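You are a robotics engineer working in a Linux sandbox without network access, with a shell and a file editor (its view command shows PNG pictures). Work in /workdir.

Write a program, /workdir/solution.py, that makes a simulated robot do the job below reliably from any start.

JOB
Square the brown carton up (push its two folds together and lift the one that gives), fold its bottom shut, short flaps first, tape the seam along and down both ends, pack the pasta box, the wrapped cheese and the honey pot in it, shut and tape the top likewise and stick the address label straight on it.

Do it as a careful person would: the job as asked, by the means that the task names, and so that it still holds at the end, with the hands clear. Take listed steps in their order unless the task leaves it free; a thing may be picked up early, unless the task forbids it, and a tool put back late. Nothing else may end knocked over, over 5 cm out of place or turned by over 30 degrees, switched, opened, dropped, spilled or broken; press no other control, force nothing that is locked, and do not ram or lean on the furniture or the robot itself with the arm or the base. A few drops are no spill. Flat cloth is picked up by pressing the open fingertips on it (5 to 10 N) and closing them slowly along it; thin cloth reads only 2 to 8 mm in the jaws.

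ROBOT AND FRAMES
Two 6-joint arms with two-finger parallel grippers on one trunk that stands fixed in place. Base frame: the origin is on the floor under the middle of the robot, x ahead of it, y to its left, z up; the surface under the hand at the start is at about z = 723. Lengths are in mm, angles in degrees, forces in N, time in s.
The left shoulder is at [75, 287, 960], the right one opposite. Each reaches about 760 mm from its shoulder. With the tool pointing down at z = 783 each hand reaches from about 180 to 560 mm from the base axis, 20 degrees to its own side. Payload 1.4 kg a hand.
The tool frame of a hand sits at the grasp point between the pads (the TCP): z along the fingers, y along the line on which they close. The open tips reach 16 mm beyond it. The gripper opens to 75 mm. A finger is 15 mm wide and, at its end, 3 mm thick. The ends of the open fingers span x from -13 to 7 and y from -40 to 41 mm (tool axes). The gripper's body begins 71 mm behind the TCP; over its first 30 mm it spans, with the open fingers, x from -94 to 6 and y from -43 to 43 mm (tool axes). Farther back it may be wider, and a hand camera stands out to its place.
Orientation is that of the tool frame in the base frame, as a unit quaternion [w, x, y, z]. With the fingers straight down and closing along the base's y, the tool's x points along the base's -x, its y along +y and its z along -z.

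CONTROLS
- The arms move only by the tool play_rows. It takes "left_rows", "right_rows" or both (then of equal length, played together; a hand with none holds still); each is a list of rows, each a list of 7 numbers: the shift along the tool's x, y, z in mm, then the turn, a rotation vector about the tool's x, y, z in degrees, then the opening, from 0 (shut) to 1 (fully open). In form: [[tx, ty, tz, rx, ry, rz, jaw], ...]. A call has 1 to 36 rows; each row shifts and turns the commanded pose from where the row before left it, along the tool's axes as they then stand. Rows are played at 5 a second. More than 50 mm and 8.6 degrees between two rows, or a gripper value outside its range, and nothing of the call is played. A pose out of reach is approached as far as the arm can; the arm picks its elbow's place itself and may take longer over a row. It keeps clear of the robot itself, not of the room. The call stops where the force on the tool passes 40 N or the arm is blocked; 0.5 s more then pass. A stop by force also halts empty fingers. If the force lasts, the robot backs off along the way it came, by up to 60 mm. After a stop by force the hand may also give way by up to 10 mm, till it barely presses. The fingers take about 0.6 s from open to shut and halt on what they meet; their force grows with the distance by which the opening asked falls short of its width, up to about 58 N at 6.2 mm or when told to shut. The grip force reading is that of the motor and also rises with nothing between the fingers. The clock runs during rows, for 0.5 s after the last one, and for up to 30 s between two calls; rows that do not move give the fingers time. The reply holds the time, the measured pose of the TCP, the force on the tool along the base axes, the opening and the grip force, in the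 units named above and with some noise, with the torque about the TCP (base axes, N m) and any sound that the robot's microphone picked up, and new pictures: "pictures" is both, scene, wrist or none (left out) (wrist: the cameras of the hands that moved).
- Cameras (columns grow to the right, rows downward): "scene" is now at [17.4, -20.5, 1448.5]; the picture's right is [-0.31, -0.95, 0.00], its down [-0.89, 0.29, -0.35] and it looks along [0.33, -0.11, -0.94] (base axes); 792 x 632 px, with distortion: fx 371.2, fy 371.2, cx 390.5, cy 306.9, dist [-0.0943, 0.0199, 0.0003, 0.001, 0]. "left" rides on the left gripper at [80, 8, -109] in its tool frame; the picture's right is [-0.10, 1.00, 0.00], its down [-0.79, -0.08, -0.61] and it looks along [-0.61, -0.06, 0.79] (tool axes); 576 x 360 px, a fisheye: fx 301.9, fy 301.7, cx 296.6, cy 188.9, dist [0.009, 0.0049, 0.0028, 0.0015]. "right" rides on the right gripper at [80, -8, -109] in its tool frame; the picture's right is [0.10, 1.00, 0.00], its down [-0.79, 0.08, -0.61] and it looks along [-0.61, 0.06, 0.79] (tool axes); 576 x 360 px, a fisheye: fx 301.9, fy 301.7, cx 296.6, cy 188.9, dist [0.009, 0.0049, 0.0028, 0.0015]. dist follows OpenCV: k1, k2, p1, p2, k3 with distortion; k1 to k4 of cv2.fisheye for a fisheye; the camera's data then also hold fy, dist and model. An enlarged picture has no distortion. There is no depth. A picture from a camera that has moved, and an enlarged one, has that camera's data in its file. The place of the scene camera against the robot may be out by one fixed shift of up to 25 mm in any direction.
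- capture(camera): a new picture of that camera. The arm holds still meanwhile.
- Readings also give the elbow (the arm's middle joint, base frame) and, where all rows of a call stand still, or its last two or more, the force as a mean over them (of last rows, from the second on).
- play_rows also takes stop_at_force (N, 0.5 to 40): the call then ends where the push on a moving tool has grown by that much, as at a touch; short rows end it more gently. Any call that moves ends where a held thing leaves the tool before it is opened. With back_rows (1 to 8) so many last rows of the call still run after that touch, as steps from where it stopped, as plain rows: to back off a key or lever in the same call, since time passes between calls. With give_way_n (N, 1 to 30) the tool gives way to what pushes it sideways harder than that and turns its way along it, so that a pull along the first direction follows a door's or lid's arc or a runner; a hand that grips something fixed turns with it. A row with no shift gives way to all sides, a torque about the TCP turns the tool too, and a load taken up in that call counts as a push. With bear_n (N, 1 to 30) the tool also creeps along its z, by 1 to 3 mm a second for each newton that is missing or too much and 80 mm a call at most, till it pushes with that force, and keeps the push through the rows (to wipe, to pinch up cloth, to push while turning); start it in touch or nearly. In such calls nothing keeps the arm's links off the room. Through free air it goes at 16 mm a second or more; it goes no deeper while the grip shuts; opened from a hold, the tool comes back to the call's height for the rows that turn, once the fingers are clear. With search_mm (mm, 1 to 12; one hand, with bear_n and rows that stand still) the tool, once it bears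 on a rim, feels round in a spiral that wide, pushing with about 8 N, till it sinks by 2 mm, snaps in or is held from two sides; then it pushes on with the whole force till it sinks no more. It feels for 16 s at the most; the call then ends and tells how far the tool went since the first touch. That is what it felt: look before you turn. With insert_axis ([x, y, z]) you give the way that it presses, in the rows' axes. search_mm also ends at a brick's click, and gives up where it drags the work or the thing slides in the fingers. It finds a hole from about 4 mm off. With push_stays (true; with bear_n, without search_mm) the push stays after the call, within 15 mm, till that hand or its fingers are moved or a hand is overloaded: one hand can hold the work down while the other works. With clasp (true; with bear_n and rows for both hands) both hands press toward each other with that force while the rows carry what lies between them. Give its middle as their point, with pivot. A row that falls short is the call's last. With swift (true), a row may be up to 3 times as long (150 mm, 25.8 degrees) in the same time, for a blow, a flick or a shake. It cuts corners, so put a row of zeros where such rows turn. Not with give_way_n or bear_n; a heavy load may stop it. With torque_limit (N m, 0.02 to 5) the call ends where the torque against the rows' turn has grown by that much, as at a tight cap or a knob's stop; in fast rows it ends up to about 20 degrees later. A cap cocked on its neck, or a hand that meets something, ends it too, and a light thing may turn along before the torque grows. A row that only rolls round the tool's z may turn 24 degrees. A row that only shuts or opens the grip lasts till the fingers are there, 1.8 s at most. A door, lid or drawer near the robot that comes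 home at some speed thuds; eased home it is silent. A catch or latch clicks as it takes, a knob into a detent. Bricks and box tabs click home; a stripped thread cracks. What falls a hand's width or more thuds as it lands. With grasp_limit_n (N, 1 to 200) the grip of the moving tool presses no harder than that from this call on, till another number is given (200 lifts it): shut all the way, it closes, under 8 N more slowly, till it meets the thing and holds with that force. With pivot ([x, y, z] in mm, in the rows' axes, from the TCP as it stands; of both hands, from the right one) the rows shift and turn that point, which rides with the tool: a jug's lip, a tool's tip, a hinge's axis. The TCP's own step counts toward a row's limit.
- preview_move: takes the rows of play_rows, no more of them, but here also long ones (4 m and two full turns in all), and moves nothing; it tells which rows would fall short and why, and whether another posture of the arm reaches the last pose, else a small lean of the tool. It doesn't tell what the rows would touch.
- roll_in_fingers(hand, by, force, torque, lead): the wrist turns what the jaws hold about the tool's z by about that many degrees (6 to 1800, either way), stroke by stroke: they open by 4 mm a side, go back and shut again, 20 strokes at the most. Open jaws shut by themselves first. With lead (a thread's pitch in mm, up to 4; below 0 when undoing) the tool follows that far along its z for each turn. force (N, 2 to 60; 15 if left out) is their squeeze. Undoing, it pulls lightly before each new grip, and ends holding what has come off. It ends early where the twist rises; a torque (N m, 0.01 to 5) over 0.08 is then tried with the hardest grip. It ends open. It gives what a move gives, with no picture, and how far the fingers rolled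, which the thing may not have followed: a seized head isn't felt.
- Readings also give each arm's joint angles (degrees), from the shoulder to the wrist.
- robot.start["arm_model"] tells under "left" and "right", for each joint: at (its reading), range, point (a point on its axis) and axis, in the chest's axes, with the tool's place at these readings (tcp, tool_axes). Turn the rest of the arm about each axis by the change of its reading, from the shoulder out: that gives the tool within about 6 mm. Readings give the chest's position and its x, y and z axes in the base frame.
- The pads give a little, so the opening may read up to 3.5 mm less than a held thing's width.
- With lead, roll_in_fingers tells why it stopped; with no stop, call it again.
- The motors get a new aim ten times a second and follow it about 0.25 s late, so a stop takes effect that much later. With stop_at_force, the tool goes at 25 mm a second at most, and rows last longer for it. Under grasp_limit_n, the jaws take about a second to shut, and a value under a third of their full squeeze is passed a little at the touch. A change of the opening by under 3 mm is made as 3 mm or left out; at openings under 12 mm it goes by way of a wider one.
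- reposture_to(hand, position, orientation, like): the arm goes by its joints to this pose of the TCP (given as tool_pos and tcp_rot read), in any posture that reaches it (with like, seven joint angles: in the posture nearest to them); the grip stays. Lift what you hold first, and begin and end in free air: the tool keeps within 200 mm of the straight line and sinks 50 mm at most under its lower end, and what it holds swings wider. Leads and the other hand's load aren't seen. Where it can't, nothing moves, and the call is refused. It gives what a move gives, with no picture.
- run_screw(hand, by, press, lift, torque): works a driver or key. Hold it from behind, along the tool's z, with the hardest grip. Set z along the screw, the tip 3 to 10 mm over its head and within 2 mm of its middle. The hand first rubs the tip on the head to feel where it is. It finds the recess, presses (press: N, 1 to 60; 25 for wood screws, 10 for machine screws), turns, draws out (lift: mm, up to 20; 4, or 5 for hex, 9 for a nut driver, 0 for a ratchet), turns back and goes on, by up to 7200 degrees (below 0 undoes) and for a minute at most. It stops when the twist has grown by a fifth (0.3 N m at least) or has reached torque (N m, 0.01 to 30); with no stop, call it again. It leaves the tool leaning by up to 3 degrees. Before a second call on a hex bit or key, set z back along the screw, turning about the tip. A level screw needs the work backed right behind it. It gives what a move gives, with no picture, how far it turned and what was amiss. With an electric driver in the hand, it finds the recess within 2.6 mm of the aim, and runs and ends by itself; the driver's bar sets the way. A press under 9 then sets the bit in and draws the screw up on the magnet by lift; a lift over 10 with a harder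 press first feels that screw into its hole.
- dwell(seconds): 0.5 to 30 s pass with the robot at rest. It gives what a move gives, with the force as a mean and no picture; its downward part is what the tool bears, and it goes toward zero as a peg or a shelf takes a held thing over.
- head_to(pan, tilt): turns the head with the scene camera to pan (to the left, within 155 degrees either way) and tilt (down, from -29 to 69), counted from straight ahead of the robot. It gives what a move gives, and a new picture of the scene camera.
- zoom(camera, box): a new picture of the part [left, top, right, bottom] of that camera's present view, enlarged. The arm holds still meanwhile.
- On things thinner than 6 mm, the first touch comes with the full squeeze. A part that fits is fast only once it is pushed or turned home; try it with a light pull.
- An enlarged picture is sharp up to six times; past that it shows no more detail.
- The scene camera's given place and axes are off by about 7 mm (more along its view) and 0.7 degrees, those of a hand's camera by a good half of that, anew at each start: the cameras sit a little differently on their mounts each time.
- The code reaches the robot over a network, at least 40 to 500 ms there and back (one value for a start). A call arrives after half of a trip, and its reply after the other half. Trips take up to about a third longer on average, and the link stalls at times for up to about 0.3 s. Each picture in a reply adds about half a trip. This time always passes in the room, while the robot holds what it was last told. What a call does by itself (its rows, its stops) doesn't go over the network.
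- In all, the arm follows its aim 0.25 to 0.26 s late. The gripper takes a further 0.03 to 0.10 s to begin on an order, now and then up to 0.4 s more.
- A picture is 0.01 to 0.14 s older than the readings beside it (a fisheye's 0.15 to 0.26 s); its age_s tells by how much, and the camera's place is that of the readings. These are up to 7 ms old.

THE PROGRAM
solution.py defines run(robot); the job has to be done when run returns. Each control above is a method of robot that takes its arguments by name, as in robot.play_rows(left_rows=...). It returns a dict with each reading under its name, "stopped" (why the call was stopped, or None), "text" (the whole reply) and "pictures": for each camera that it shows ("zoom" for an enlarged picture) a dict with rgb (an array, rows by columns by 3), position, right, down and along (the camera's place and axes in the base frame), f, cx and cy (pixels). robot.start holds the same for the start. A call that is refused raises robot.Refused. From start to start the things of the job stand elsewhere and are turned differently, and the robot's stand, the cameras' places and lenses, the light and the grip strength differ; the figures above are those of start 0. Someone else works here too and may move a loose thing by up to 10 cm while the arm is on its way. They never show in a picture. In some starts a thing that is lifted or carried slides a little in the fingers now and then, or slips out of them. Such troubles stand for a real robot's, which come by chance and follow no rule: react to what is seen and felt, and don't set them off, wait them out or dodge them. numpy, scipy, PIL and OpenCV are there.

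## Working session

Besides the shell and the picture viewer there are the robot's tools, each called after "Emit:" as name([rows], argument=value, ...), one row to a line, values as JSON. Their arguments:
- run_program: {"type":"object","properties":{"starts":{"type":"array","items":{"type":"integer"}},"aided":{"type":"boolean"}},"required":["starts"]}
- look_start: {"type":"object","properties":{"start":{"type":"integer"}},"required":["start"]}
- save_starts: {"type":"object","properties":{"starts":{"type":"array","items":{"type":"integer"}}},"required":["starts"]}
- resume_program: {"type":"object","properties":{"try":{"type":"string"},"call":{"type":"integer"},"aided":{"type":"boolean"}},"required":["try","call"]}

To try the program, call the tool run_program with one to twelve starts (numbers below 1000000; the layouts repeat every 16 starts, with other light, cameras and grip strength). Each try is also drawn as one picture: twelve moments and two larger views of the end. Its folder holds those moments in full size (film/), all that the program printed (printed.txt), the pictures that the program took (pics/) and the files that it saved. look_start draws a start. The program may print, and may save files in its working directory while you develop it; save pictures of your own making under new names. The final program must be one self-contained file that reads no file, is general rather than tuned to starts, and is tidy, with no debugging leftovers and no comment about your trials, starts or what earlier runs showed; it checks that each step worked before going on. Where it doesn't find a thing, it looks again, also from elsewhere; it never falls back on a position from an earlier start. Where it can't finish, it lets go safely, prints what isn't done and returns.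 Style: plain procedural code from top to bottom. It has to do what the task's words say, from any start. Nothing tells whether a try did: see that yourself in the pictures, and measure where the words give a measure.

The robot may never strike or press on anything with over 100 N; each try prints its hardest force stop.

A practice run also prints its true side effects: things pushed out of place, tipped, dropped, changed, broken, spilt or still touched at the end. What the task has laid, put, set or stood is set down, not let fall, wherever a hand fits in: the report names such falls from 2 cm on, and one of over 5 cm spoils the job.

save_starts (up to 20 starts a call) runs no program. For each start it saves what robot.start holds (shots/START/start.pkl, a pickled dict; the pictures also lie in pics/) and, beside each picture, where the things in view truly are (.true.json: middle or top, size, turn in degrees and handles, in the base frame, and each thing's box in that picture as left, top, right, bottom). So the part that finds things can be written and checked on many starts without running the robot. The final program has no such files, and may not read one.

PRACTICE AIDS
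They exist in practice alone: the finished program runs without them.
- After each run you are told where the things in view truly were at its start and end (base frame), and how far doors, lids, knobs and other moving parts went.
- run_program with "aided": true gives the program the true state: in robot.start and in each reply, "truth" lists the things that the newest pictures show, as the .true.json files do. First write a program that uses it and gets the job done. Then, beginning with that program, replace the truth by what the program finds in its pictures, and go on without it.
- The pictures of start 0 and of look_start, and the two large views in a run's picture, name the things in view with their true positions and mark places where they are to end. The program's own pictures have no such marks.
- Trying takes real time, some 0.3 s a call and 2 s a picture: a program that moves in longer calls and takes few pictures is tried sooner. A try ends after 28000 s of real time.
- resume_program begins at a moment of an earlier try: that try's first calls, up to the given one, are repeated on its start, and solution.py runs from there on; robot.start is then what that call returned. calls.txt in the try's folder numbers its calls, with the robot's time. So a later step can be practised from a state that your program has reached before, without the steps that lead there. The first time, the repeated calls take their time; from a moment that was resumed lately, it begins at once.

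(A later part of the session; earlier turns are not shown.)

```bash
cd /workdir && ls && wc -l src/*.py dev/z_dev.py && ls runs | tail -15
```

```text
dev
pics
runs
shots
solution.py
src
src_101
start0
summ.py
   186 src/a_geometry.py
   324 src/b_motion.py
   302 src/c_seeing.py
   146 src/d_calibrate.py
   145 src/e_carton.py
   141 src/f_look.py
   186 src/g_square.py
   156 src/h_turn.py
   101 src/i_flaps.py
   276 src/j_tape.py
    71 src/k_flip.py
   155 src/l_pack.py
    42 src/m_top.py
   103 src/n_label.py
    69 src/y_run.py
   117 dev/z_dev.py
  2520 total
101_start6
101_start7
101_start8
102_start0
102_start12
102_start13
102_start14
102_start15
102_start17
102_start2
102_start23
102_start27
102_start3
102_start5
102_start9
```

```bash
cd /workdir && cat src/a_geometry.py src/b_motion.py
```

```text
"""Squares up, shuts, tapes, packs and labels a carton with two arms.

Lengths are in mm, angles in degrees and forces in N. All places are in the frame in which the
scene camera and both arms are brought to agree at the start; it lies close to the base frame.
"""
import itertools
import re

import cv2
import numpy as np
from scipy.optimize import least_squares
from scipy.spatial.transform import Rotation

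X, Y, Z = np.eye(3)
SIDE = {"left": 1, "right": -1}
OTHER = {"left": "right", "right": "left"}
TABLE_Z, MAT_Z = 720.0, 723.0


class Trouble(Exception):
    """A step did not go as it should."""


class Slip(Trouble):
    """A held thing has left the fingers."""


# ---------------------------------------------------------------- geometry

def vec(*values):
    return np.array(values, float)


def norm(v):
    return np.linalg.norm(v, axis=-1)


def unit(v):
    return v / norm(v)


def sin(angle):
    return np.sin(np.radians(angle))


def cos(angle):
    return np.cos(np.radians(angle))


def heading(v):
    return np.degrees(np.arctan2(v[1], v[0]))


def wrapped(angle, period=360):
    return (angle + period / 2) % period - period / 2


def turn(vector):
    """The rotation matrix of a rotation vector."""
    return cv2.Rodrigues(np.radians(vector))[0]


def turn_of(matrix):
    """The rotation vector of a rotation matrix."""
    return np.degrees(Rotation.from_matrix(matrix).as_rotvec())


def frame(z, y):
    """Axes with the given z, and with y as near as it can be to the given one."""
    z = unit(z)
    y = unit(y - z * (z @ y))
    return np.column_stack([np.cross(y, z), y, z])


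def pointing(hand, pitch=0, roll=0, spin=0, yaw=0):
    """Tool axes: from straight down, pitched ahead, rolled to the middle and spun about the fingers."""
    s = SIDE[hand]
    return turn(Z * yaw) @ turn(-X * s * roll) @ turn(-Y * pitch) @ frame(-Z, Y) @ turn(-Z * s * spin)


def block(low, high):
    """An upright solid between two corners. A solid is its middle, its axes and its half sizes."""
    low, high = vec(*low), vec(*high)
    return (low + high) / 2, np.eye(3), (high - low) / 2


def gap_to_solids(balls, solids):
    middle, axes, half = (np.array(part) for part in zip(*solids))
    beyond = np.abs((balls[None, :, :3] - middle[:, None]) @ axes) - half[:, None]
    return (norm(np.maximum(beyond, 0)) + np.minimum(beyond.max(2), 0) - balls[:, 3]).min()


def gap_to_balls(a, b):
    return (norm(a[:, None, :3] - b[None, :, :3]) - a[:, None, 3] - b[None, :, 3]).min()


def carried(balls, place, axes):
    """Balls (x, y, z, radius) that are given in a frame of their own, set at its place."""
    return np.column_stack([place + balls[:, :3] @ axes.T, balls[:, 3]])


# ---------------------------------------------------------------- the arms

LOWEST = vec(-148, -88, 2, -88, 2, -118)
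HIGHEST = vec(173, 118, 175, 88, 178, 118)
STIFFNESS = vec(300, 200, 210, 12.5, 12.9, 9.7)  # N m per radian
ROOT = {hand: vec(60, 300 * s, 960) for hand, s in SIDE.items()}
SHOULDER, UPPER_ARM, FOREARM, WRIST, BEND = 20.0, 264.0, 252.2, 74.0, 13.76
WRIST_TO_TCP = vec(44, 0, 166.6)
TCP, TIP = vec(0, 0, 0), vec(-1, 0, 16)
JAW_SPAN = 75.0
HEAD = block((-120, -110, 0), (110, 110, 1550))
OWN_BODY = [block((-200, -445, 0), (160, 445, 862))] + [block((0, y - 62, 0), (122, y + 62, 1010)) for y in (-300, 300)]


def chain(hand, q):
    """For joint angles q: the TCP, the tool's axes, a point on each joint's axis, and these axes."""
    s = SIDE[hand]
    out = vec(cos(q[0]), -s * sin(q[0]), 0)
    across = vec(-out[1], out[0], 0)
    pitch = q[1] + q[2] + q[3]
    upper, fore, last, fifth = (sin(a) * out + cos(a) * Z for a in (q[1], q[1] + q[2] - BEND, pitch, pitch - 90))
    shoulder = ROOT[hand] + SHOULDER * out
    elbow = shoulder + UPPER_ARM * upper
    knuckle = elbow + FOREARM * fore
    wrist = knuckle + WRIST * last
    z = sin(q[4]) * last - s * cos(q[4]) * across
    side = sin(q[4]) * across + s * cos(q[4]) * last
    axes = np.column_stack([-fifth * cos(q[5]) - s * side * sin(q[5]), side * cos(q[5]) - s * fifth * sin(q[5]), z])
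    points = np.array([ROOT[hand], shoulder, elbow, knuckle, wrist, wrist])
    return wrist + axes @ WRIST_TO_TCP, axes, points, np.array([-s * Z, across, across, across, s * fifth, -s * z])


def joints_for(hand, place, axes):
    """The joint angles, elbow up, for a pose of the TCP."""
    s = SIDE[hand]
    wrist = place - axes @ WRIST_TO_TCP - ROOT[hand]
    bearing = heading(wrist)
    out = vec(cos(bearing), sin(bearing), 0)
    z = axes[:, 2]
    pitch = wrapped(heading((z[2], z @ out)) - 135) + 135
    fifth = sin(pitch) * Z - cos(pitch) * out
    ahead, up = norm(wrist[:2]) - SHOULDER - WRIST * sin(pitch), wrist[2] - WRIST * cos(pitch)
    stretch = (ahead ** 2 + up ** 2 - UPPER_ARM ** 2 - FOREARM ** 2) / (2 * UPPER_ARM * FOREARM)
    elbow = np.degrees(np.arccos(np.clip(stretch, -1, 1)))
    shoulder = heading((up, ahead)) - heading((UPPER_ARM + FOREARM * cos(elbow), FOREARM * sin(elbow)))
    swing = np.degrees(np.arcsin(np.clip(z[1] * out[0] - z[0] * out[1], -1, 1)))
    spin = heading((-fifth @ axes[:, 0], fifth @ axes[:, 1]))
    return vec(-s * bearing, shoulder, elbow + BEND, pitch - shoulder - elbow - BEND, 90 + s * swing, -s * spin)


def levers(hand, q, at):
    """How far the tool's point `at` goes for a radian of each joint."""
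    place, axes, points, joint_axes = chain(hand, q)
    return np.cross(joint_axes, place + axes @ at - points)


def spare(hand, q):
    """About how many degrees are left to the joints' limits, to full stretch and to the robot's own body."""
    place, axes, points, _ = chain(hand, q)
    balls = np.vstack([carried(hand_balls(hand, 40), place, axes), np.column_stack([points[3:5], (45, 36)])])
    ahead = (points[4] - points[0]) @ unit(points[1] - points[0])
    return min((q - LOWEST).min(), (HIGHEST - q).min(), q[2] - BEND - 12, q[1] + 45, ahead / 4 - 10, gap_to_solids(balls, OWN_BODY) / 2 - 2)


def hand_balls(hand, jaw):
    """Balls that fill the hand, in its own frame; the first three are its camera."""
    s = SIDE[hand]
    balls = [(85, 8 * s, -122, 22), (45, 4 * s, -128, 8), (10, 2 * s, -130, 8), (-44, 0, -135, 31), (-78, 0, -110, 18)]
    balls += [(x, y, -86, 20) for x in (-76, -44, -12) for y in (-25, 25)]
    balls += [(x, y, -77, 8) for x in (-88, -58, -28, 0) for y in (-37, 37)]
    finger = ((-1, 1, 10, 6), (-4, 3, -4, 8), (-4, 6, -22, 10), (-22, 6, -28, 10), (-6, 10, -44, 13),
              (-36, 10, -46, 13), (-6, 13, -62, 14), (-42, 13, -64, 14), (-80, 13, -66, 14))
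    return np.array(balls + [(x, k * (jaw / 2 + y), z, r) for x, y, z, r in finger for k in (-1, 1)], float)


def arm_balls(hand, q):
    """Balls that fill the arm's links."""
    _, _, points, axes = chain(hand, q)
    _, shoulder, elbow, knuckle, wrist, _ = points
    fifth = SIDE[hand] * axes[4]
    bulge = elbow + 60 * turn(axes[1] * (q[1] + q[2] - 90)) @ Z
    balls = [(*p, 42) for p in np.linspace(shoulder, elbow, 6)[1:]] + [(*p, 36) for p in np.linspace(bulge, knuckle, 7)]
    return np.array(balls + [(*knuckle, 45), (*(knuckle + wrist) / 2 + 35 * fifth, 38), (*wrist + 50 * fifth, 38), (*wrist, 36)])


# ---------------------------------------------------------------- moving

LINK = {"robot": None, "reading": None, "heard": []}
WORLD = {"scene": (np.eye(3), np.zeros(3)), "mat": vec(420, 0, MAT_Z), "carton": None, "things": {}, "homes": {}, "placed": [], "pan": None, "laid": np.inf}
ARM = {hand: {} for hand in SIDE}
MOST_LEAD = 108.0


def call(name, **arguments):
    """Uses one of the robot's controls, and keeps its readings and what it heard."""
    try:
        reply = getattr(LINK["robot"], name)(**arguments)
    except LINK["robot"].Refused as refusal:
        raise Trouble(f"{name} was refused: {refusal}")
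    if "left_tool_pos" in reply:
        LINK["reading"] = reply
    for line in reply["text"].splitlines():
        if line.startswith("heard:"):
            LINK["heard"] += [sound.strip() for sound in line[6:].split(",")]
    return reply


def read_pose(hand):
    w, x, y, z = LINK["reading"][hand + "_tcp_rot"]
    return vec(*LINK["reading"][hand + "_tool_pos"]), Rotation.from_quat([x, y, z, w]).as_matrix()


def read_joints(hand):
    return joints_for(hand, *read_pose(hand))


def read_gap(hand):
    return LINK["reading"][hand + "_finger_gap"]


def true_pose(hand, q, errors=None):
    """Where the tool is when the joints read q. Errors: six of the joints, then shift and tilt of the root."""
    errors = ARM[hand]["errors"] if errors is None else errors
    place, axes = chain(hand, q + errors[:6])[:2]
    tilt = turn(vec(*errors[9:11], 0))
    return ROOT[hand] + errors[6:9] + tilt @ (place - ROOT[hand]), tilt @ axes


def pose_of(hand):
    return true_pose(hand, read_joints(hand))


def where(hand, at=TIP):
    place, axes = pose_of(hand)
    return place + axes @ at


def way(place, axes, jaw=None, at=TIP, push=np.zeros(3)):
    """A way point: the tool's point `at` is at the place and pushes with a force; the jaws' gap is in mm."""
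    return {"place": place, "axes": axes, "jaw": jaw, "at": at, "push": push}


def shifted(point, shift=np.zeros(3), **changes):
    return {**point, "place": point["place"] + shift, **changes}


def aim(hand, shift=np.zeros(3), **changes):
    """The way point that the hand was last sent to, with changes."""
    return shifted(ARM[hand]["aim"], shift, **changes)


def joints_at(hand, point):
    """What the joints read at a way point."""
    errors = ARM[hand]["errors"]
    untilt = turn(vec(*errors[9:11], 0)).T
    place = point["place"] - point["axes"] @ point["at"] - ROOT[hand] - errors[6:9]
    return joints_for(hand, ROOT[hand] + untilt @ place, untilt @ point["axes"]) - errors[:6]


def way_at(hand, q, jaw, at=TIP):
    place, axes = true_pose(hand, q)
    return way(place + axes @ at, axes, jaw, at)


def led_joints(hand, point):
    """The joint angles that bring the soft arm to a way point: they lead by what each joint bears, as far as the robot allows."""
    q, load = joints_at(hand, point), ARM[hand]["load"]
    torque = levers(hand, q, point["at"]) @ point["push"]
    if load:
        torque += levers(hand, q, load["middle"]) @ Z * load["weight"]
    give = torque / 1000 / STIFFNESS
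    return q + np.degrees(give) * MOST_LEAD / max(norm(give @ levers(hand, q, TCP)), MOST_LEAD)


def command_for(hand, point):
    """The joint angles to ask for; where the wrist is at a limit, the point keeps its place and the tool leans."""
    wanted = led_joints(hand, point) + ARM[hand]["trim"]
    q = np.clip(wanted, LOWEST + 0.7, HIGHEST - 0.7)
    lever = levers(hand, q, point["at"])
    q[:3] += np.linalg.lstsq(lever[:3].T, (wanted - q) @ lever, rcond=0.05)[0]
    return q


def take_over(hand):
    """Goes on from where the hand is, as the robot does at the start and after a stop."""
    arm = ARM[hand]
    arm["sent"] = read_pose(hand)
    arm["aim"] = way_at(hand, read_joints(hand), arm["aim"]["jaw"], arm["aim"]["at"])


def rows_for(paths):
    """Rows for lists of way points. Each comes with the number of its point and the poses that it asks for."""
    poses = {hand: ARM[hand]["sent"] for hand in paths}
    for index, points in enumerate(zip(*paths.values())):
        goals = {hand: chain(hand, command_for(hand, point))[:2] for hand, point in zip(paths, points)}
        steps = {hand: (goals[hand][0] - place, turn_of(axes.T @ goals[hand][1])) for hand, (place, axes) in poses.items()}
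        parts = int(max(max(norm(shift) / 48, norm(twist) / 8.3) for shift, twist in steps.values())) + 1
        for _ in range(parts):
            row = {}
            for (hand, (shift, twist)), point in zip(steps.items(), points):
                place, axes = poses[hand]
                row[hand] = [*map(float, axes.T @ shift / parts), *map(float, twist / parts), float(np.clip(point["jaw"] / JAW_SPAN, 0, 1))]
                poses = {**poses, hand: (place + shift / parts, axes @ turn(twist / parts))}
            yield row, index, poses


def play(paths, rest=0, **options):
    """Plays lists of way points, one a row, for one hand or both, and waits for `rest` seconds.

    It passes over a point that is just out of reach, and goes on if a thing has only shifted in the fingers.
    """
    paths = {hand: points + points[-1:] * round(5 * rest) for hand, points in paths.items()}
    while all(paths.values()):
        rows = list(itertools.islice(rows_for(paths), 36))
        reply = call("play_rows", **{hand + "_rows": [row[hand] for row, _, _ in rows] for hand in paths}, **options)
        loose = re.search(r"row (\d+) \((left|right) hand\): the held thing left", reply["text"])
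        short = re.findall(r"(left|right) hand out of reach, [^:]*: row (\d+) .*?short by ([\d.]+) mm", reply["text"])
        _, done, poses = rows[min(int(loose[1] if loose else short[0][1] if short else 36), len(rows)) - 1]
        for hand in paths:
            ARM[hand].update(sent=poses[hand], aim=paths[hand][done])
        for hand in paths if reply["stopped"] else [one[0] for one in short]:
            take_over(hand)
        if loose:
            wait(1.5)
            if read_gap(loose[2]) < 0.3:
                raise Slip(f"the {loose[2]} hand has lost its hold")
        elif reply["stopped"] or any(float(one[2]) > 20 for one in short):
            raise Trouble(reply["stopped"] or "a pose was out of reach")
        for hand in paths:
            ARM[hand]["aim"] = paths[hand][done]
        passed = not loose and bool(short or len(rows) < 36)
        paths = {hand: points[done + passed:] for hand, points in paths.items()}


def move(paths, mm=20, deg=5, **options):
    """Moves one hand or both straight through their way points, by at most mm and deg a row."""
    last = {hand: ARM[hand]["aim"] for hand in paths}
    fine = {hand: [] for hand in paths}
    for together in zip(*paths.values()):
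        legs = {}
        for hand, b in zip(paths, together):
            a = last[hand]
            a = shifted(a, a["axes"] @ (b["at"] - a["at"]), at=b["at"])
            last[hand] = b = {**b, "jaw": a["jaw"] if b["jaw"] is None else b["jaw"]}
            legs[hand] = a, b, turn_of(a["axes"].T @ b["axes"])
        count = max(max((norm(b["place"] - a["place"]) + 2 * norm(b["push"] - a["push"])) / mm, norm(twist) / deg)
                    for a, b, twist in legs.values())
        for t in np.linspace(0, 1, int(count + 2 - 1e-6) if count > 1 else 2)[1:]:
            for hand, (a, b, twist) in legs.items():
                blend = {key: a[key] + (b[key] - a[key]) * t for key in ("place", "jaw", "push")}
                fine[hand].append({**b, **blend, "axes": a["axes"] @ turn(twist * t)})
    play(fine, **options)


def wait(seconds):
    while seconds > 0:
        call("dwell", seconds=float(np.clip(seconds, 0.5, 30)))
        seconds -= 30


def lag(hand):
    """How far a hand is from its aim."""
    return where(hand, aim(hand)["at"]) - aim(hand)["place"]


def settle(*hands, within=1.0):
    """Brings free hands to their aim: what the joints fall short by is added to the command."""
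    for _ in range(4):
        if all(norm(lag(hand)) < within for hand in hands):
            return
        for hand in hands:
            short = joints_at(hand, aim(hand)) - read_joints(hand)
            ARM[hand]["trim"] = np.clip(ARM[hand]["trim"] + 0.8 * short, -6, 6)
        play({hand: [aim(hand)] for hand in hands}, rest=0.6)


def body_balls(hand, q, jaw, loaded=True):
    """Balls that fill the hand, what it holds and the arm."""
    own = [hand_balls(hand, jaw)] + ([ARM[hand]["load"]["balls"]] if loaded and ARM[hand]["load"] else [])
    return np.vstack([carried(np.vstack(own), *true_pose(hand, q)), arm_balls(hand, q)])


def surroundings(but=None):
    """The things beside the mat as solids; whatever stands behind the mat counts as one wall that leans back."""
    x, y, _ = WORLD["mat"]
    solids = [block((near + back, -700, 0), (1200, left, top)) for back, top in ((0, 850), (30, 1000))
              for near, left in ((max(x + 180, 605), min(y, x - 410) + 10), (x + 180, y - 100))]
    return solids + [solid for name, thing in WORLD["things"].items() if name != but for solid in thing["solids"]]


def carton_solids():
    return list(boards(WORLD["carton"]).values()) if WORLD["carton"] else []


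def obstacles():
    """All that a hand on its way keeps clear of. Till the things are found, the table counts as higher."""
    table = block((WORLD["mat"][0] - 185, -700, 0), (1200, 900, MAT_Z if WORLD["things"] else 800))
    return [table, HEAD] + surroundings() + carton_solids()


def ease(hand, points, solids=None):
    """How well the way points suit an arm: its spare degrees, or half its room (mm) if that is less."""
    least = np.inf
    for point in points:
        least = min(least, spare(hand, led_joints(hand, point)))
        if solids and least > -10:
            least = min(least, gap_to_solids(body_balls(hand, joints_at(hand, point), point["jaw"] or 0), solids) / 2)
    return least


def choose(choices, worth, enough=7):
    """The first of the choices that is worth enough, or else the best."""
    best, most = None, -np.inf
    for choice in choices:
        value = worth(choice)
        if value > most:
            best, most = choice, value
        if most >= enough:
            break
    return best, most


def room_for(hand, jaw):
    """A function that tells how much room (mm) the arm has at given joint angles."""
    solids, other = obstacles(), OTHER[hand]
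    other_arm = body_balls(other, read_joints(other), read_gap(other))

    def room(q):
        balls = body_balls(hand, q, jaw)
        return min(gap_to_solids(balls, solids), gap_to_balls(balls, other_arm), 20 + 4 * spare(hand, q))
    return room


def route(hand, corners, pace):
    """Joint angles, one set a row, that ease from corner to corner."""
    path = []
    for a, b in zip(corners, corners[1:]):
        poses = [chain(hand, q)[:2] for q in np.linspace(a, b, 5)]
        length = sum(max(norm(p1 - p0) / 36, norm(turn_of(r0.T @ r1)) / 6.5) for (p0, r0), (p1, r1) in zip(poses, poses[1:]))
        t = np.linspace(0, 1, int(1.25 * length / pace) + 3)[1:]
        path += list(a + np.outer(t - 0.3 * np.sin(2 * np.pi * t) / (2 * np.pi), b - a))
    return path


def travel(hand, point, rest=0.6):
    """Takes a hand through free air to a way point, round whatever stands between."""
    jaw = aim(hand)["jaw"] if point["jaw"] is None else point["jaw"]
    start, end = (np.clip(joints_at(hand, p), LOWEST, HIGHEST) for p in (aim(hand), point))
    room = room_for(hand, max(jaw, read_gap(hand)))
    ends = [(chain(hand, q)[0], room(q)) for q in (start, end)]
    load = ARM[hand]["load"]

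    def lack(q):
        place, axes = chain(hand, q)[:2]
        wanted = min(22, *(there - 3 + 0.15 * norm(place - end_place) for end_place, there in ends))
        lean = np.degrees(np.arccos(np.clip(axes[2] @ load["up"], -1, 1))) - 40 if load and "up" in load else 0
        return max(wanted - room(q), lean)

    dice = np.random.default_rng(0)
    best, least = None, np.inf
    for attempt in range(600):
        stops = np.linspace(start, end, 2 + (attempt > 0) + (attempt > 150))
        stops[1:-1] += dice.normal(size=stops[1:-1].shape) * min(6 + attempt / 5, 30)
        path = route(hand, stops, 0.65 if load else 1)
        worst = 0
        for k in dice.permutation(len(path)):
            worst = max(worst, lack(path[k]))
            if worst >= least:
                break
        if worst < least:
            best, least = path, worst
        if least <= 0:
            break
    if least > 15:
        raise Trouble(f"the {hand} arm finds no way")
    ARM[hand]["trim"] = np.zeros(6)
    play({hand: [way_at(hand, q, jaw) for q in best[:-1]] + [{**point, "jaw": jaw}]}, rest=rest)


def park(*hands):
    """Takes the hands out to the sides, clear of the scene camera's view."""
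    for hand in hands or SIDE:
        point = way(vec(330, 520 * SIDE[hand], 1000), pointing(hand, 10, yaw=35 * SIDE[hand]))
        if norm(aim(hand)["place"] - point["place"]) > 60:
            travel(hand, point, rest=0)




def above(point, up):
    """A way point above another; close to the robot it lies a little ahead, too."""
    return shifted(point, up * Z + X * np.clip(380 - (point["place"] - point["axes"] @ point["at"])[0], 0, 25))


def put_back(hand):
    """Sets what a hand holds down where it was taken."""
    name, (origin, own) = ARM[hand]["load"]["name"], ARM[hand]["load"]["pose"]
    home = WORLD["homes"][name]
    lying = way(home["place"], home["axes"] @ own.T, 0, origin)
    travel(hand, above(lying, 110))
    move({hand: [shifted(lying, 16 * Z)]}, mm=12, rest=0.6)
    if norm(lag(hand)) < 12:
        settle(hand, within=2)
    move({hand: [lying]}, mm=4)
    ARM[hand]["load"], WORLD["things"][name] = None, home
    move({hand: [aim(hand)]}, rest=0.4)
    #D print('  down', off(hand), force(hand))
    move({hand: [aim(hand, jaw=min(read_gap(hand) + 33, JAW_SPAN))]}, rest=0.6)
    move({hand: [aim(hand, 50 * Z), above(aim(hand), 110)]}, mm=15)
```

```bash
cd /workdir && cat src/j_tape.py
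```

```text
# ---------------------------------------------------------------- taping

GUN_BALLS = np.array([(x, 0, 29, 19) for x in (-48, -16, 16, 48)] + [(80, -5, 29, 25), (200, -18, 29, 32), (226, -26, 29, 28)]
                     + [(*ROLL + 30 * vec(cos(a), sin(a), 0), 31) for a in range(0, 360, 60)], float)
WALL_REACH, PLATE_SLANT = LENGTH / 2 + BOARD / 2 + ROLLER_RADIUS, 8
HUB = np.array([(ROLL[0], y, 57) for y in (4, 8, 12, 16)])


def hold_gun(place, axes):
    """Notes the pose that the tape gun has in the right hand."""
    ARM["right"]["load"] = {"name": "tape gun", "weight": 4.5, "middle": place + axes @ vec(95, 12, 29),
                            "balls": carried(GUN_BALLS, place, axes), "pose": (place, axes)}


def hub_tilt():
    """The gun's tilt about the line of the jaws, from where the hand's camera sees the roll's red hub between the fingers."""
    picture, (place, axes), (origin, own) = hand_picture("right"), pose_of("right"), WORLD["grasp"]["pose"]
    tilts = np.arange(-10, 20, 0.25)
    points = np.array([place + (origin + HUB @ own.T) @ (axes @ turn(Y * tilt)).T for tilt in tilts])
    red = mean_seen(pixel_values(picture, (picture["light"] @ vec(1, -2, 1))[None], 0, points), 0)
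    red = np.convolve(red - np.median(red), np.hanning(15) / 7, "same")
    #D save('inhand', picture, points[red.argmax()]); print('  inhand', tilts[red.argmax()] + 0.01, '%.2f' % red.max(), read_gap('right'), true_grasp())
    return tilts[red.argmax()] if red.max() > 0.12 else None


def check_gun():
    """Allows for what the gun has turned in the fingers."""
    if read_gap("right") < 12:
        raise Slip("the tape gun has slipped out of the fingers")
    grasp, tilt = WORLD["grasp"], hub_tilt()
    if None not in (tilt, grasp["tilt"]):
        hold_gun(*(turn(Y * (tilt - grasp["tilt"])) @ part for part in grasp["pose"]))


def handle_way(gun):
    return way(gun["place"] + gun["axes"] @ vec(40, 0, 26), pointing("right", 30, yaw=gun["yaw"]), 55, TCP)


def take_gun():
    for _ in range(4):
        gun = find_thing("tape gun")
        travel("right", shifted(handle_way(gun), 65 * Z), rest=1.2)
        gun = confirmed("right", "tape gun")
        if not gun:
            continue
        grasp = handle_way(gun)
        move({"right": [shifted(grasp, 40 * Z), grasp]}, mm=12, rest=0.6)
        settle("right", within=1.5)
        move({"right": [aim("right", jaw=0)]}, grasp_limit_n=200, rest=0.8)
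        if abs(read_gap("right") - 22) < 5:
            place, axes = pose_of("right")
            hold_gun(axes.T @ (gun["place"] - place), axes.T @ gun["axes"])
            found = WORLD["things"].pop("tape gun")
            if norm(found["place"] - WORLD["homes"].setdefault("tape gun", found)["place"]) > 28:
                WORLD["homes"]["tape gun"] = found
            WORLD["grasp"] = {"pose": ARM["right"]["load"]["pose"]}
            WORLD["grasp"]["tilt"] = hub_tilt()
            move({"right": [aim("right", 10 * Z), above(aim("right"), 130)]}, mm=10, rest=1.2)
            return check_gun()
        move({"right": [aim("right", jaw=60)]}, rest=0.6)
        move({"right": [aim("right", 90 * Z)]})
    raise Trouble("the tape gun is not caught")


def on_top(carton, along, aside=0, up=0):
    return carton["middle"] + carton["axes"] @ vec(along, aside, HEIGHT / 2 + BOARD / 2 + up)


def roller_way(carton, along, up, lean, ahead=0, down=0):
    """The gun with its roller in the plane of the seam, leaning from upright, and pressing ahead and down."""
    seam, across, _ = carton["axes"].T
    gun = np.column_stack([seam * sin(lean) - Z * cos(lean), seam * cos(lean) + Z * sin(lean), -across])
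    origin, own = ARM["right"]["load"]["pose"]
    return way(on_top(carton, along, WORLD["steer"], up), gun @ own.T, 0, origin + own @ ROLLER, seam * ahead - Z * down)


def least_lean(carton, along, up, ahead=0, down=0):
    """How nearly upright the arm can hold the gun there."""
    return choose(range(18, 49, 2), lambda lean: ease("right", [roller_way(carton, along, up, lean, ahead, down)]), 1)[0]


def roller_at(carton):
    """Where the roller is: along the seam, beside it and above the top."""
    return (where("right", aim("right")["at"]) - on_top(carton, 0)) @ carton["axes"]


def roll_to(carton, along, lean, **others):
    """Rolls the gun along the top, and steers against what it has strayed from the seam."""
    move({"right": [roller_way(carton, along, ROLLER_RADIUS, lean, 0, 8)], **others}, mm=5, deg=3)
    WORLD["steer"] = np.clip(WORLD["steer"] - 0.6 * roller_at(carton)[1], -20, 20)
    #D roller('roll', along, lean)


def heard(sound):
    return sum(sound in one for one in LINK["heard"])


def hold_flaps(carton):
    """Presses both long flaps down with the open left fingers, near the carton's near end."""
    def ways(along, pitch):
        return [way(on_top(carton, along, 0, up), pointing("left", pitch, roll, 0, yaw_of(carton)), jaw, vec(7, 0, 16), -newtons * Z)
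                for up, roll, jaw, newtons in ((75, 16, JAW_SPAN, 0), (22, 3, JAW_SPAN, 6), (6, 0, 44, 8), (0, 0, 44, 18))]

    path = ways(*choose([(along, pitch) for along in (-95, -80, -65) for pitch in (30, 22, 38)], lambda c: ease("left", ways(*c)), 4)[0])
    travel("left", path[0])
    settle("left", within=2)
    move({"left": path[1:]}, mm=7, rest=0.4)
    #D tell('hold', off('left'), force('left'), read_gap('left'))


def start_tape(carton):
    """Presses the tape's end low on the far wall, with the gun as upright as the arm reaches, and rolls up to the edge."""
    def upright(out, up, newtons=0):
        return roller_way(carton, WALL_REACH + out, up, least_lean(carton, WALL_REACH + out, up, -newtons), -newtons)

    WORLD["steer"], hold = 0, aim("left")
    travel("right", roller_way(carton, 70, 75, 40), rest=0)
    move({"right": [upright(14, 30)]}, mm=14, deg=4, rest=0.6)
    for newtons, WORLD["steer"] in ((11, 0), (14, 0), (13, 8), (13, -8)):
        check_gun()
        before = heard("rip")
        deepest = min(42, ROLLER_RADIUS / np.tan(np.radians(least_lean(carton, WALL_REACH, -30, -newtons) - PLATE_SLANT)))
        move({"right": [upright(14, 0), upright(12, -deepest)]}, mm=8, deg=3, rest=0.6)
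        settle("right", within=2)
        braced = {**hold, "push": hold["push"] + 0.7 * newtons * carton["axes"][:, 0]}
        for up, part in zip(np.linspace(-deepest, -4, 5), (1, 1, 1, 0.85, 0.7)):
            move({"left": [braced], "right": [upright(0, up, part * newtons)]}, mm=4, deg=3, rest=0.2)
            #D roller('wall', newtons, up, least_lean(carton, WALL_REACH, up, -newtons))
            if roller_at(carton)[2] > -8:
                break
        if heard("rip") > before:
            return
        move({"left": [hold] * 2, "right": [upright(10, -4), upright(14, 30)]}, mm=6)
    raise Trouble("the tape does not take on the carton's end")


def climb_edge(carton):
    """Rolls up over the far edge, and bears down only when the roller is over it."""
    lean, hold = least_lean(carton, WALL_REACH, 12), aim("left")
    for up in (14, 20, 26, 32):
        move({"right": [roller_way(carton, WALL_REACH - 4, up - 4, lean, -5), roller_way(carton, 108, up, lean)]}, mm=4, deg=3, rest=0.4)
        #D roller('edge', up)
        if roller_at(carton)[0] < 118:
            return move({"left": [{**hold, "push": hold["push"] * Z}], "right": [roller_way(carton, 100, ROLLER_RADIUS, lean, 0, 8)]}, mm=4)
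    raise Trouble("the roller does not get over the carton's edge")


def push_under_roller(carton):
    """The left fingertips push the carton ahead under the roller, to where the gun can get down its near end."""
    seam, across, _ = carton["axes"].T
    depth = min(75, on_top(carton, 0)[2] - MAT_Z - 55)
    start = way(on_top(carton, -LENGTH / 2 - BOARD / 2, 0, -depth), pointing("left", 30, 0, -90, yaw_of(carton)), 0)
    move({"left": [aim("left", 16 * Z, push=0 * Z), aim("left", 22 * Z - 45 * seam, push=0 * Z)]}, mm=12)
    travel("left", shifted(start, -16 * seam))
    roll_to(carton, 30, least_lean(carton, 30, ROLLER_RADIUS, 0, 8))
    settle("left", within=2)
    move({"left": [start, shifted(start, push=5 * seam)]}, mm=6)
    shift = seam * (515 - carton["middle"][0]) / seam[0]
    ahead = moved(carton, carton["middle"] + shift, np.eye(3))
    roll_to(ahead, 0, least_lean(ahead, 0, ROLLER_RADIUS, 0, 8), left=[aim("left", shift, push=8 * seam - Z)])
    WORLD["carton"] = moved(carton, ahead["middle"] + seam * (seam @ lag("left")), np.eye(3))
    #D print('  pushed', off('left'), force('left'))
    move({"left": [aim("left", -20 * seam, push=0 * Z), aim("left", 60 * Z + 130 * across - 40 * seam, push=0 * Z)]}, mm=15)
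    park("left")
    return track_carton(WORLD["carton"])


def hold_top(carton):
    """Holds the carton down with the left fingers, behind the roller and in line with its push."""
    def pressing(along, pitch, spin):
        return way(on_top(carton, along, 6), pointing("left", pitch, 35, spin, yaw_of(carton)), 0, TIP, -newtons * Z)

    room, newtons = room_for("left", 0), 12 if carton["lower"][0] else 17
    choice, value = choose([(along, pitch, spin) for along in (10, 25, 40) for pitch in (25, 15, 35) for spin in (-45, -70)],
                           lambda c: room(joints_at("left", shifted(pressing(*c), 35 * Z))), 25)
    hold = pressing(*choice)
    travel("left", shifted(hold, 40 * Z, push=0 * Z))
    settle("left", within=2)
    move({"left": [shifted(hold, 3 * Z, push=0 * Z), hold]}, mm=6)
    #D print('  hold top', choice, value, off('left'), force('left'))


def roll_on(carton, along, goal, step):
    """Rolls on, step by step, till the roller has truly come to the goal; gives where it was sent for that."""
    while roller_at(carton)[0] > goal and along > goal - 30:
        along -= step
        roll_to(carton, along, 55)
    return along


def end_tape(carton, along):
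    """Rolls off the near edge and down the wall, and tilts the gun till it cuts."""
    for along in np.arange(roll_on(carton, along, -105, 6) - 7, -165, -5):
        move({"right": [roller_way(carton, along, ROLLER_RADIUS, 55, 0, 4)]}, mm=3, rest=0.2)
        #D roller('corner', along)
        if roller_at(carton)[2] < -6:
            break
    move({"right": [roller_way(carton, -WALL_REACH - 4, -18, 57)]}, mm=4)
    cuts, hold = heard("snap"), aim("left")
    braced = {**hold, "push": hold["push"] - 9 * carton["axes"][:, 0]}
    for up in (-20, -32, -44, -56):
        move({"left": [braced], "right": [roller_way(carton, -WALL_REACH, up, 57, 12)]}, mm=4, rest=0.2)
        #D roller('wall', up)
    for lean in (44, 38, 32, 26):
        move({"right": [roller_way(carton, -WALL_REACH, -58, lean, 10)]}, mm=4, deg=2, rest=0.4)
        #D roller('cut', lean)
        if heard("snap") > cuts:
            break
    move({"left": [hold] * 2, "right": [roller_way(carton, -WALL_REACH - 16, up, 42) for up in (-50, 0)]}, mm=10, deg=4)
    move({"right": [roller_way(carton, -WALL_REACH - 10, 45, 40)]}, mm=15)
    move({"left": [aim("left", 45 * Z, push=0 * Z)]}, mm=12)


def finish_strip(carton, start):
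    """Rolls on from a place on the seam to low on the near end."""
    for along in np.arange(-60, start - 10, 35)[::-1]:
        roll_to(carton, along, np.interp(along, (-60, -25), (52, 44)))
    along, WORLD["laid"] = roll_on(carton, -60, -85, 14), -70
    hold_top(carton)
    check_gun()
    end_tape(track_carton(carton), along)
    WORLD["laid"] = -LENGTH / 2


def lay_strip():
    """Lays one strip from low on the far end over the seam to low on the near end."""
    WORLD["laid"] = np.inf
    hold_flaps(look_at_carton(flaps=(2, 2, 8, 8)))
    carton = track_carton({**WORLD["carton"], "upper": SHUT})
    start_tape(carton)
    climb_edge(carton)
    for along in (78, 55):
        roll_to(carton, along, least_lean(carton, along, ROLLER_RADIUS, 0, 8))
    WORLD["laid"] = 45
    finish_strip(push_under_roller(carton), 0)


def patch_strip(start):
    """Lays a second strip from a place on the seam on."""
    carton, WORLD["steer"] = look_at_carton(flaps=0), 0
    travel("right", roller_way(carton, start, 60, 46))
    move({"right": [roller_way(carton, start, ROLLER_RADIUS + 10, 46)]}, mm=10, rest=0.4)
    settle("right", within=2)
    move({"right": [roller_way(carton, start, ROLLER_RADIUS, 46, 0, 13)]}, mm=4, rest=0.6)
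    finish_strip(carton, start)


def first_bare_spot(carton):
    """How far along the seam the tape is first missing, on the top or down the near end; nothing if it is whole."""
    picture = scene_picture(on_top(carton, 0, 0, -20), 190)
    spots = [(along, 0) for along in range(110, -111, -10)] + [(-(LENGTH + BOARD) / 2, -depth) for depth in range(10, 51, 5)]

    def contrast(along, up, s):
        inside, outside = (np.array([on_top(carton, along, s * aside, up) for aside in row]) for row in ((7, 12, 17), (35, 45, 55)))
        return colour_contrast(picture, vec(1, 0, -1), inside, outside)

    #D save('tape', picture); print('  tape', *['%.0f' % (100 * min(contrast(*spot, s) for s in (-1, 1))) for spot in spots[:23:2] + [(-124, -depth) for depth in range(10, 100, 8)]])
    return next((along for along, up in spots if min(contrast(along, up, s) for s in (-1, 1)) < 0.05), None)


def tape_seam():
    """Tapes the folded flaps down, and mends the strip till it is whole."""
    for _ in range(5):
        shut = is_shut(WORLD["carton"])
        bare = first_bare_spot(WORLD["carton"]) if shut else 0
        if bare is None:
            return
        take_gun()
        if shut:
            patch_strip(np.clip(bare + 40, -40, 105))
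        else:
            lay_strip()
        park("left")
        put_back("right")
        look_at_top()
    raise Trouble("the tape has not taken all along")
```

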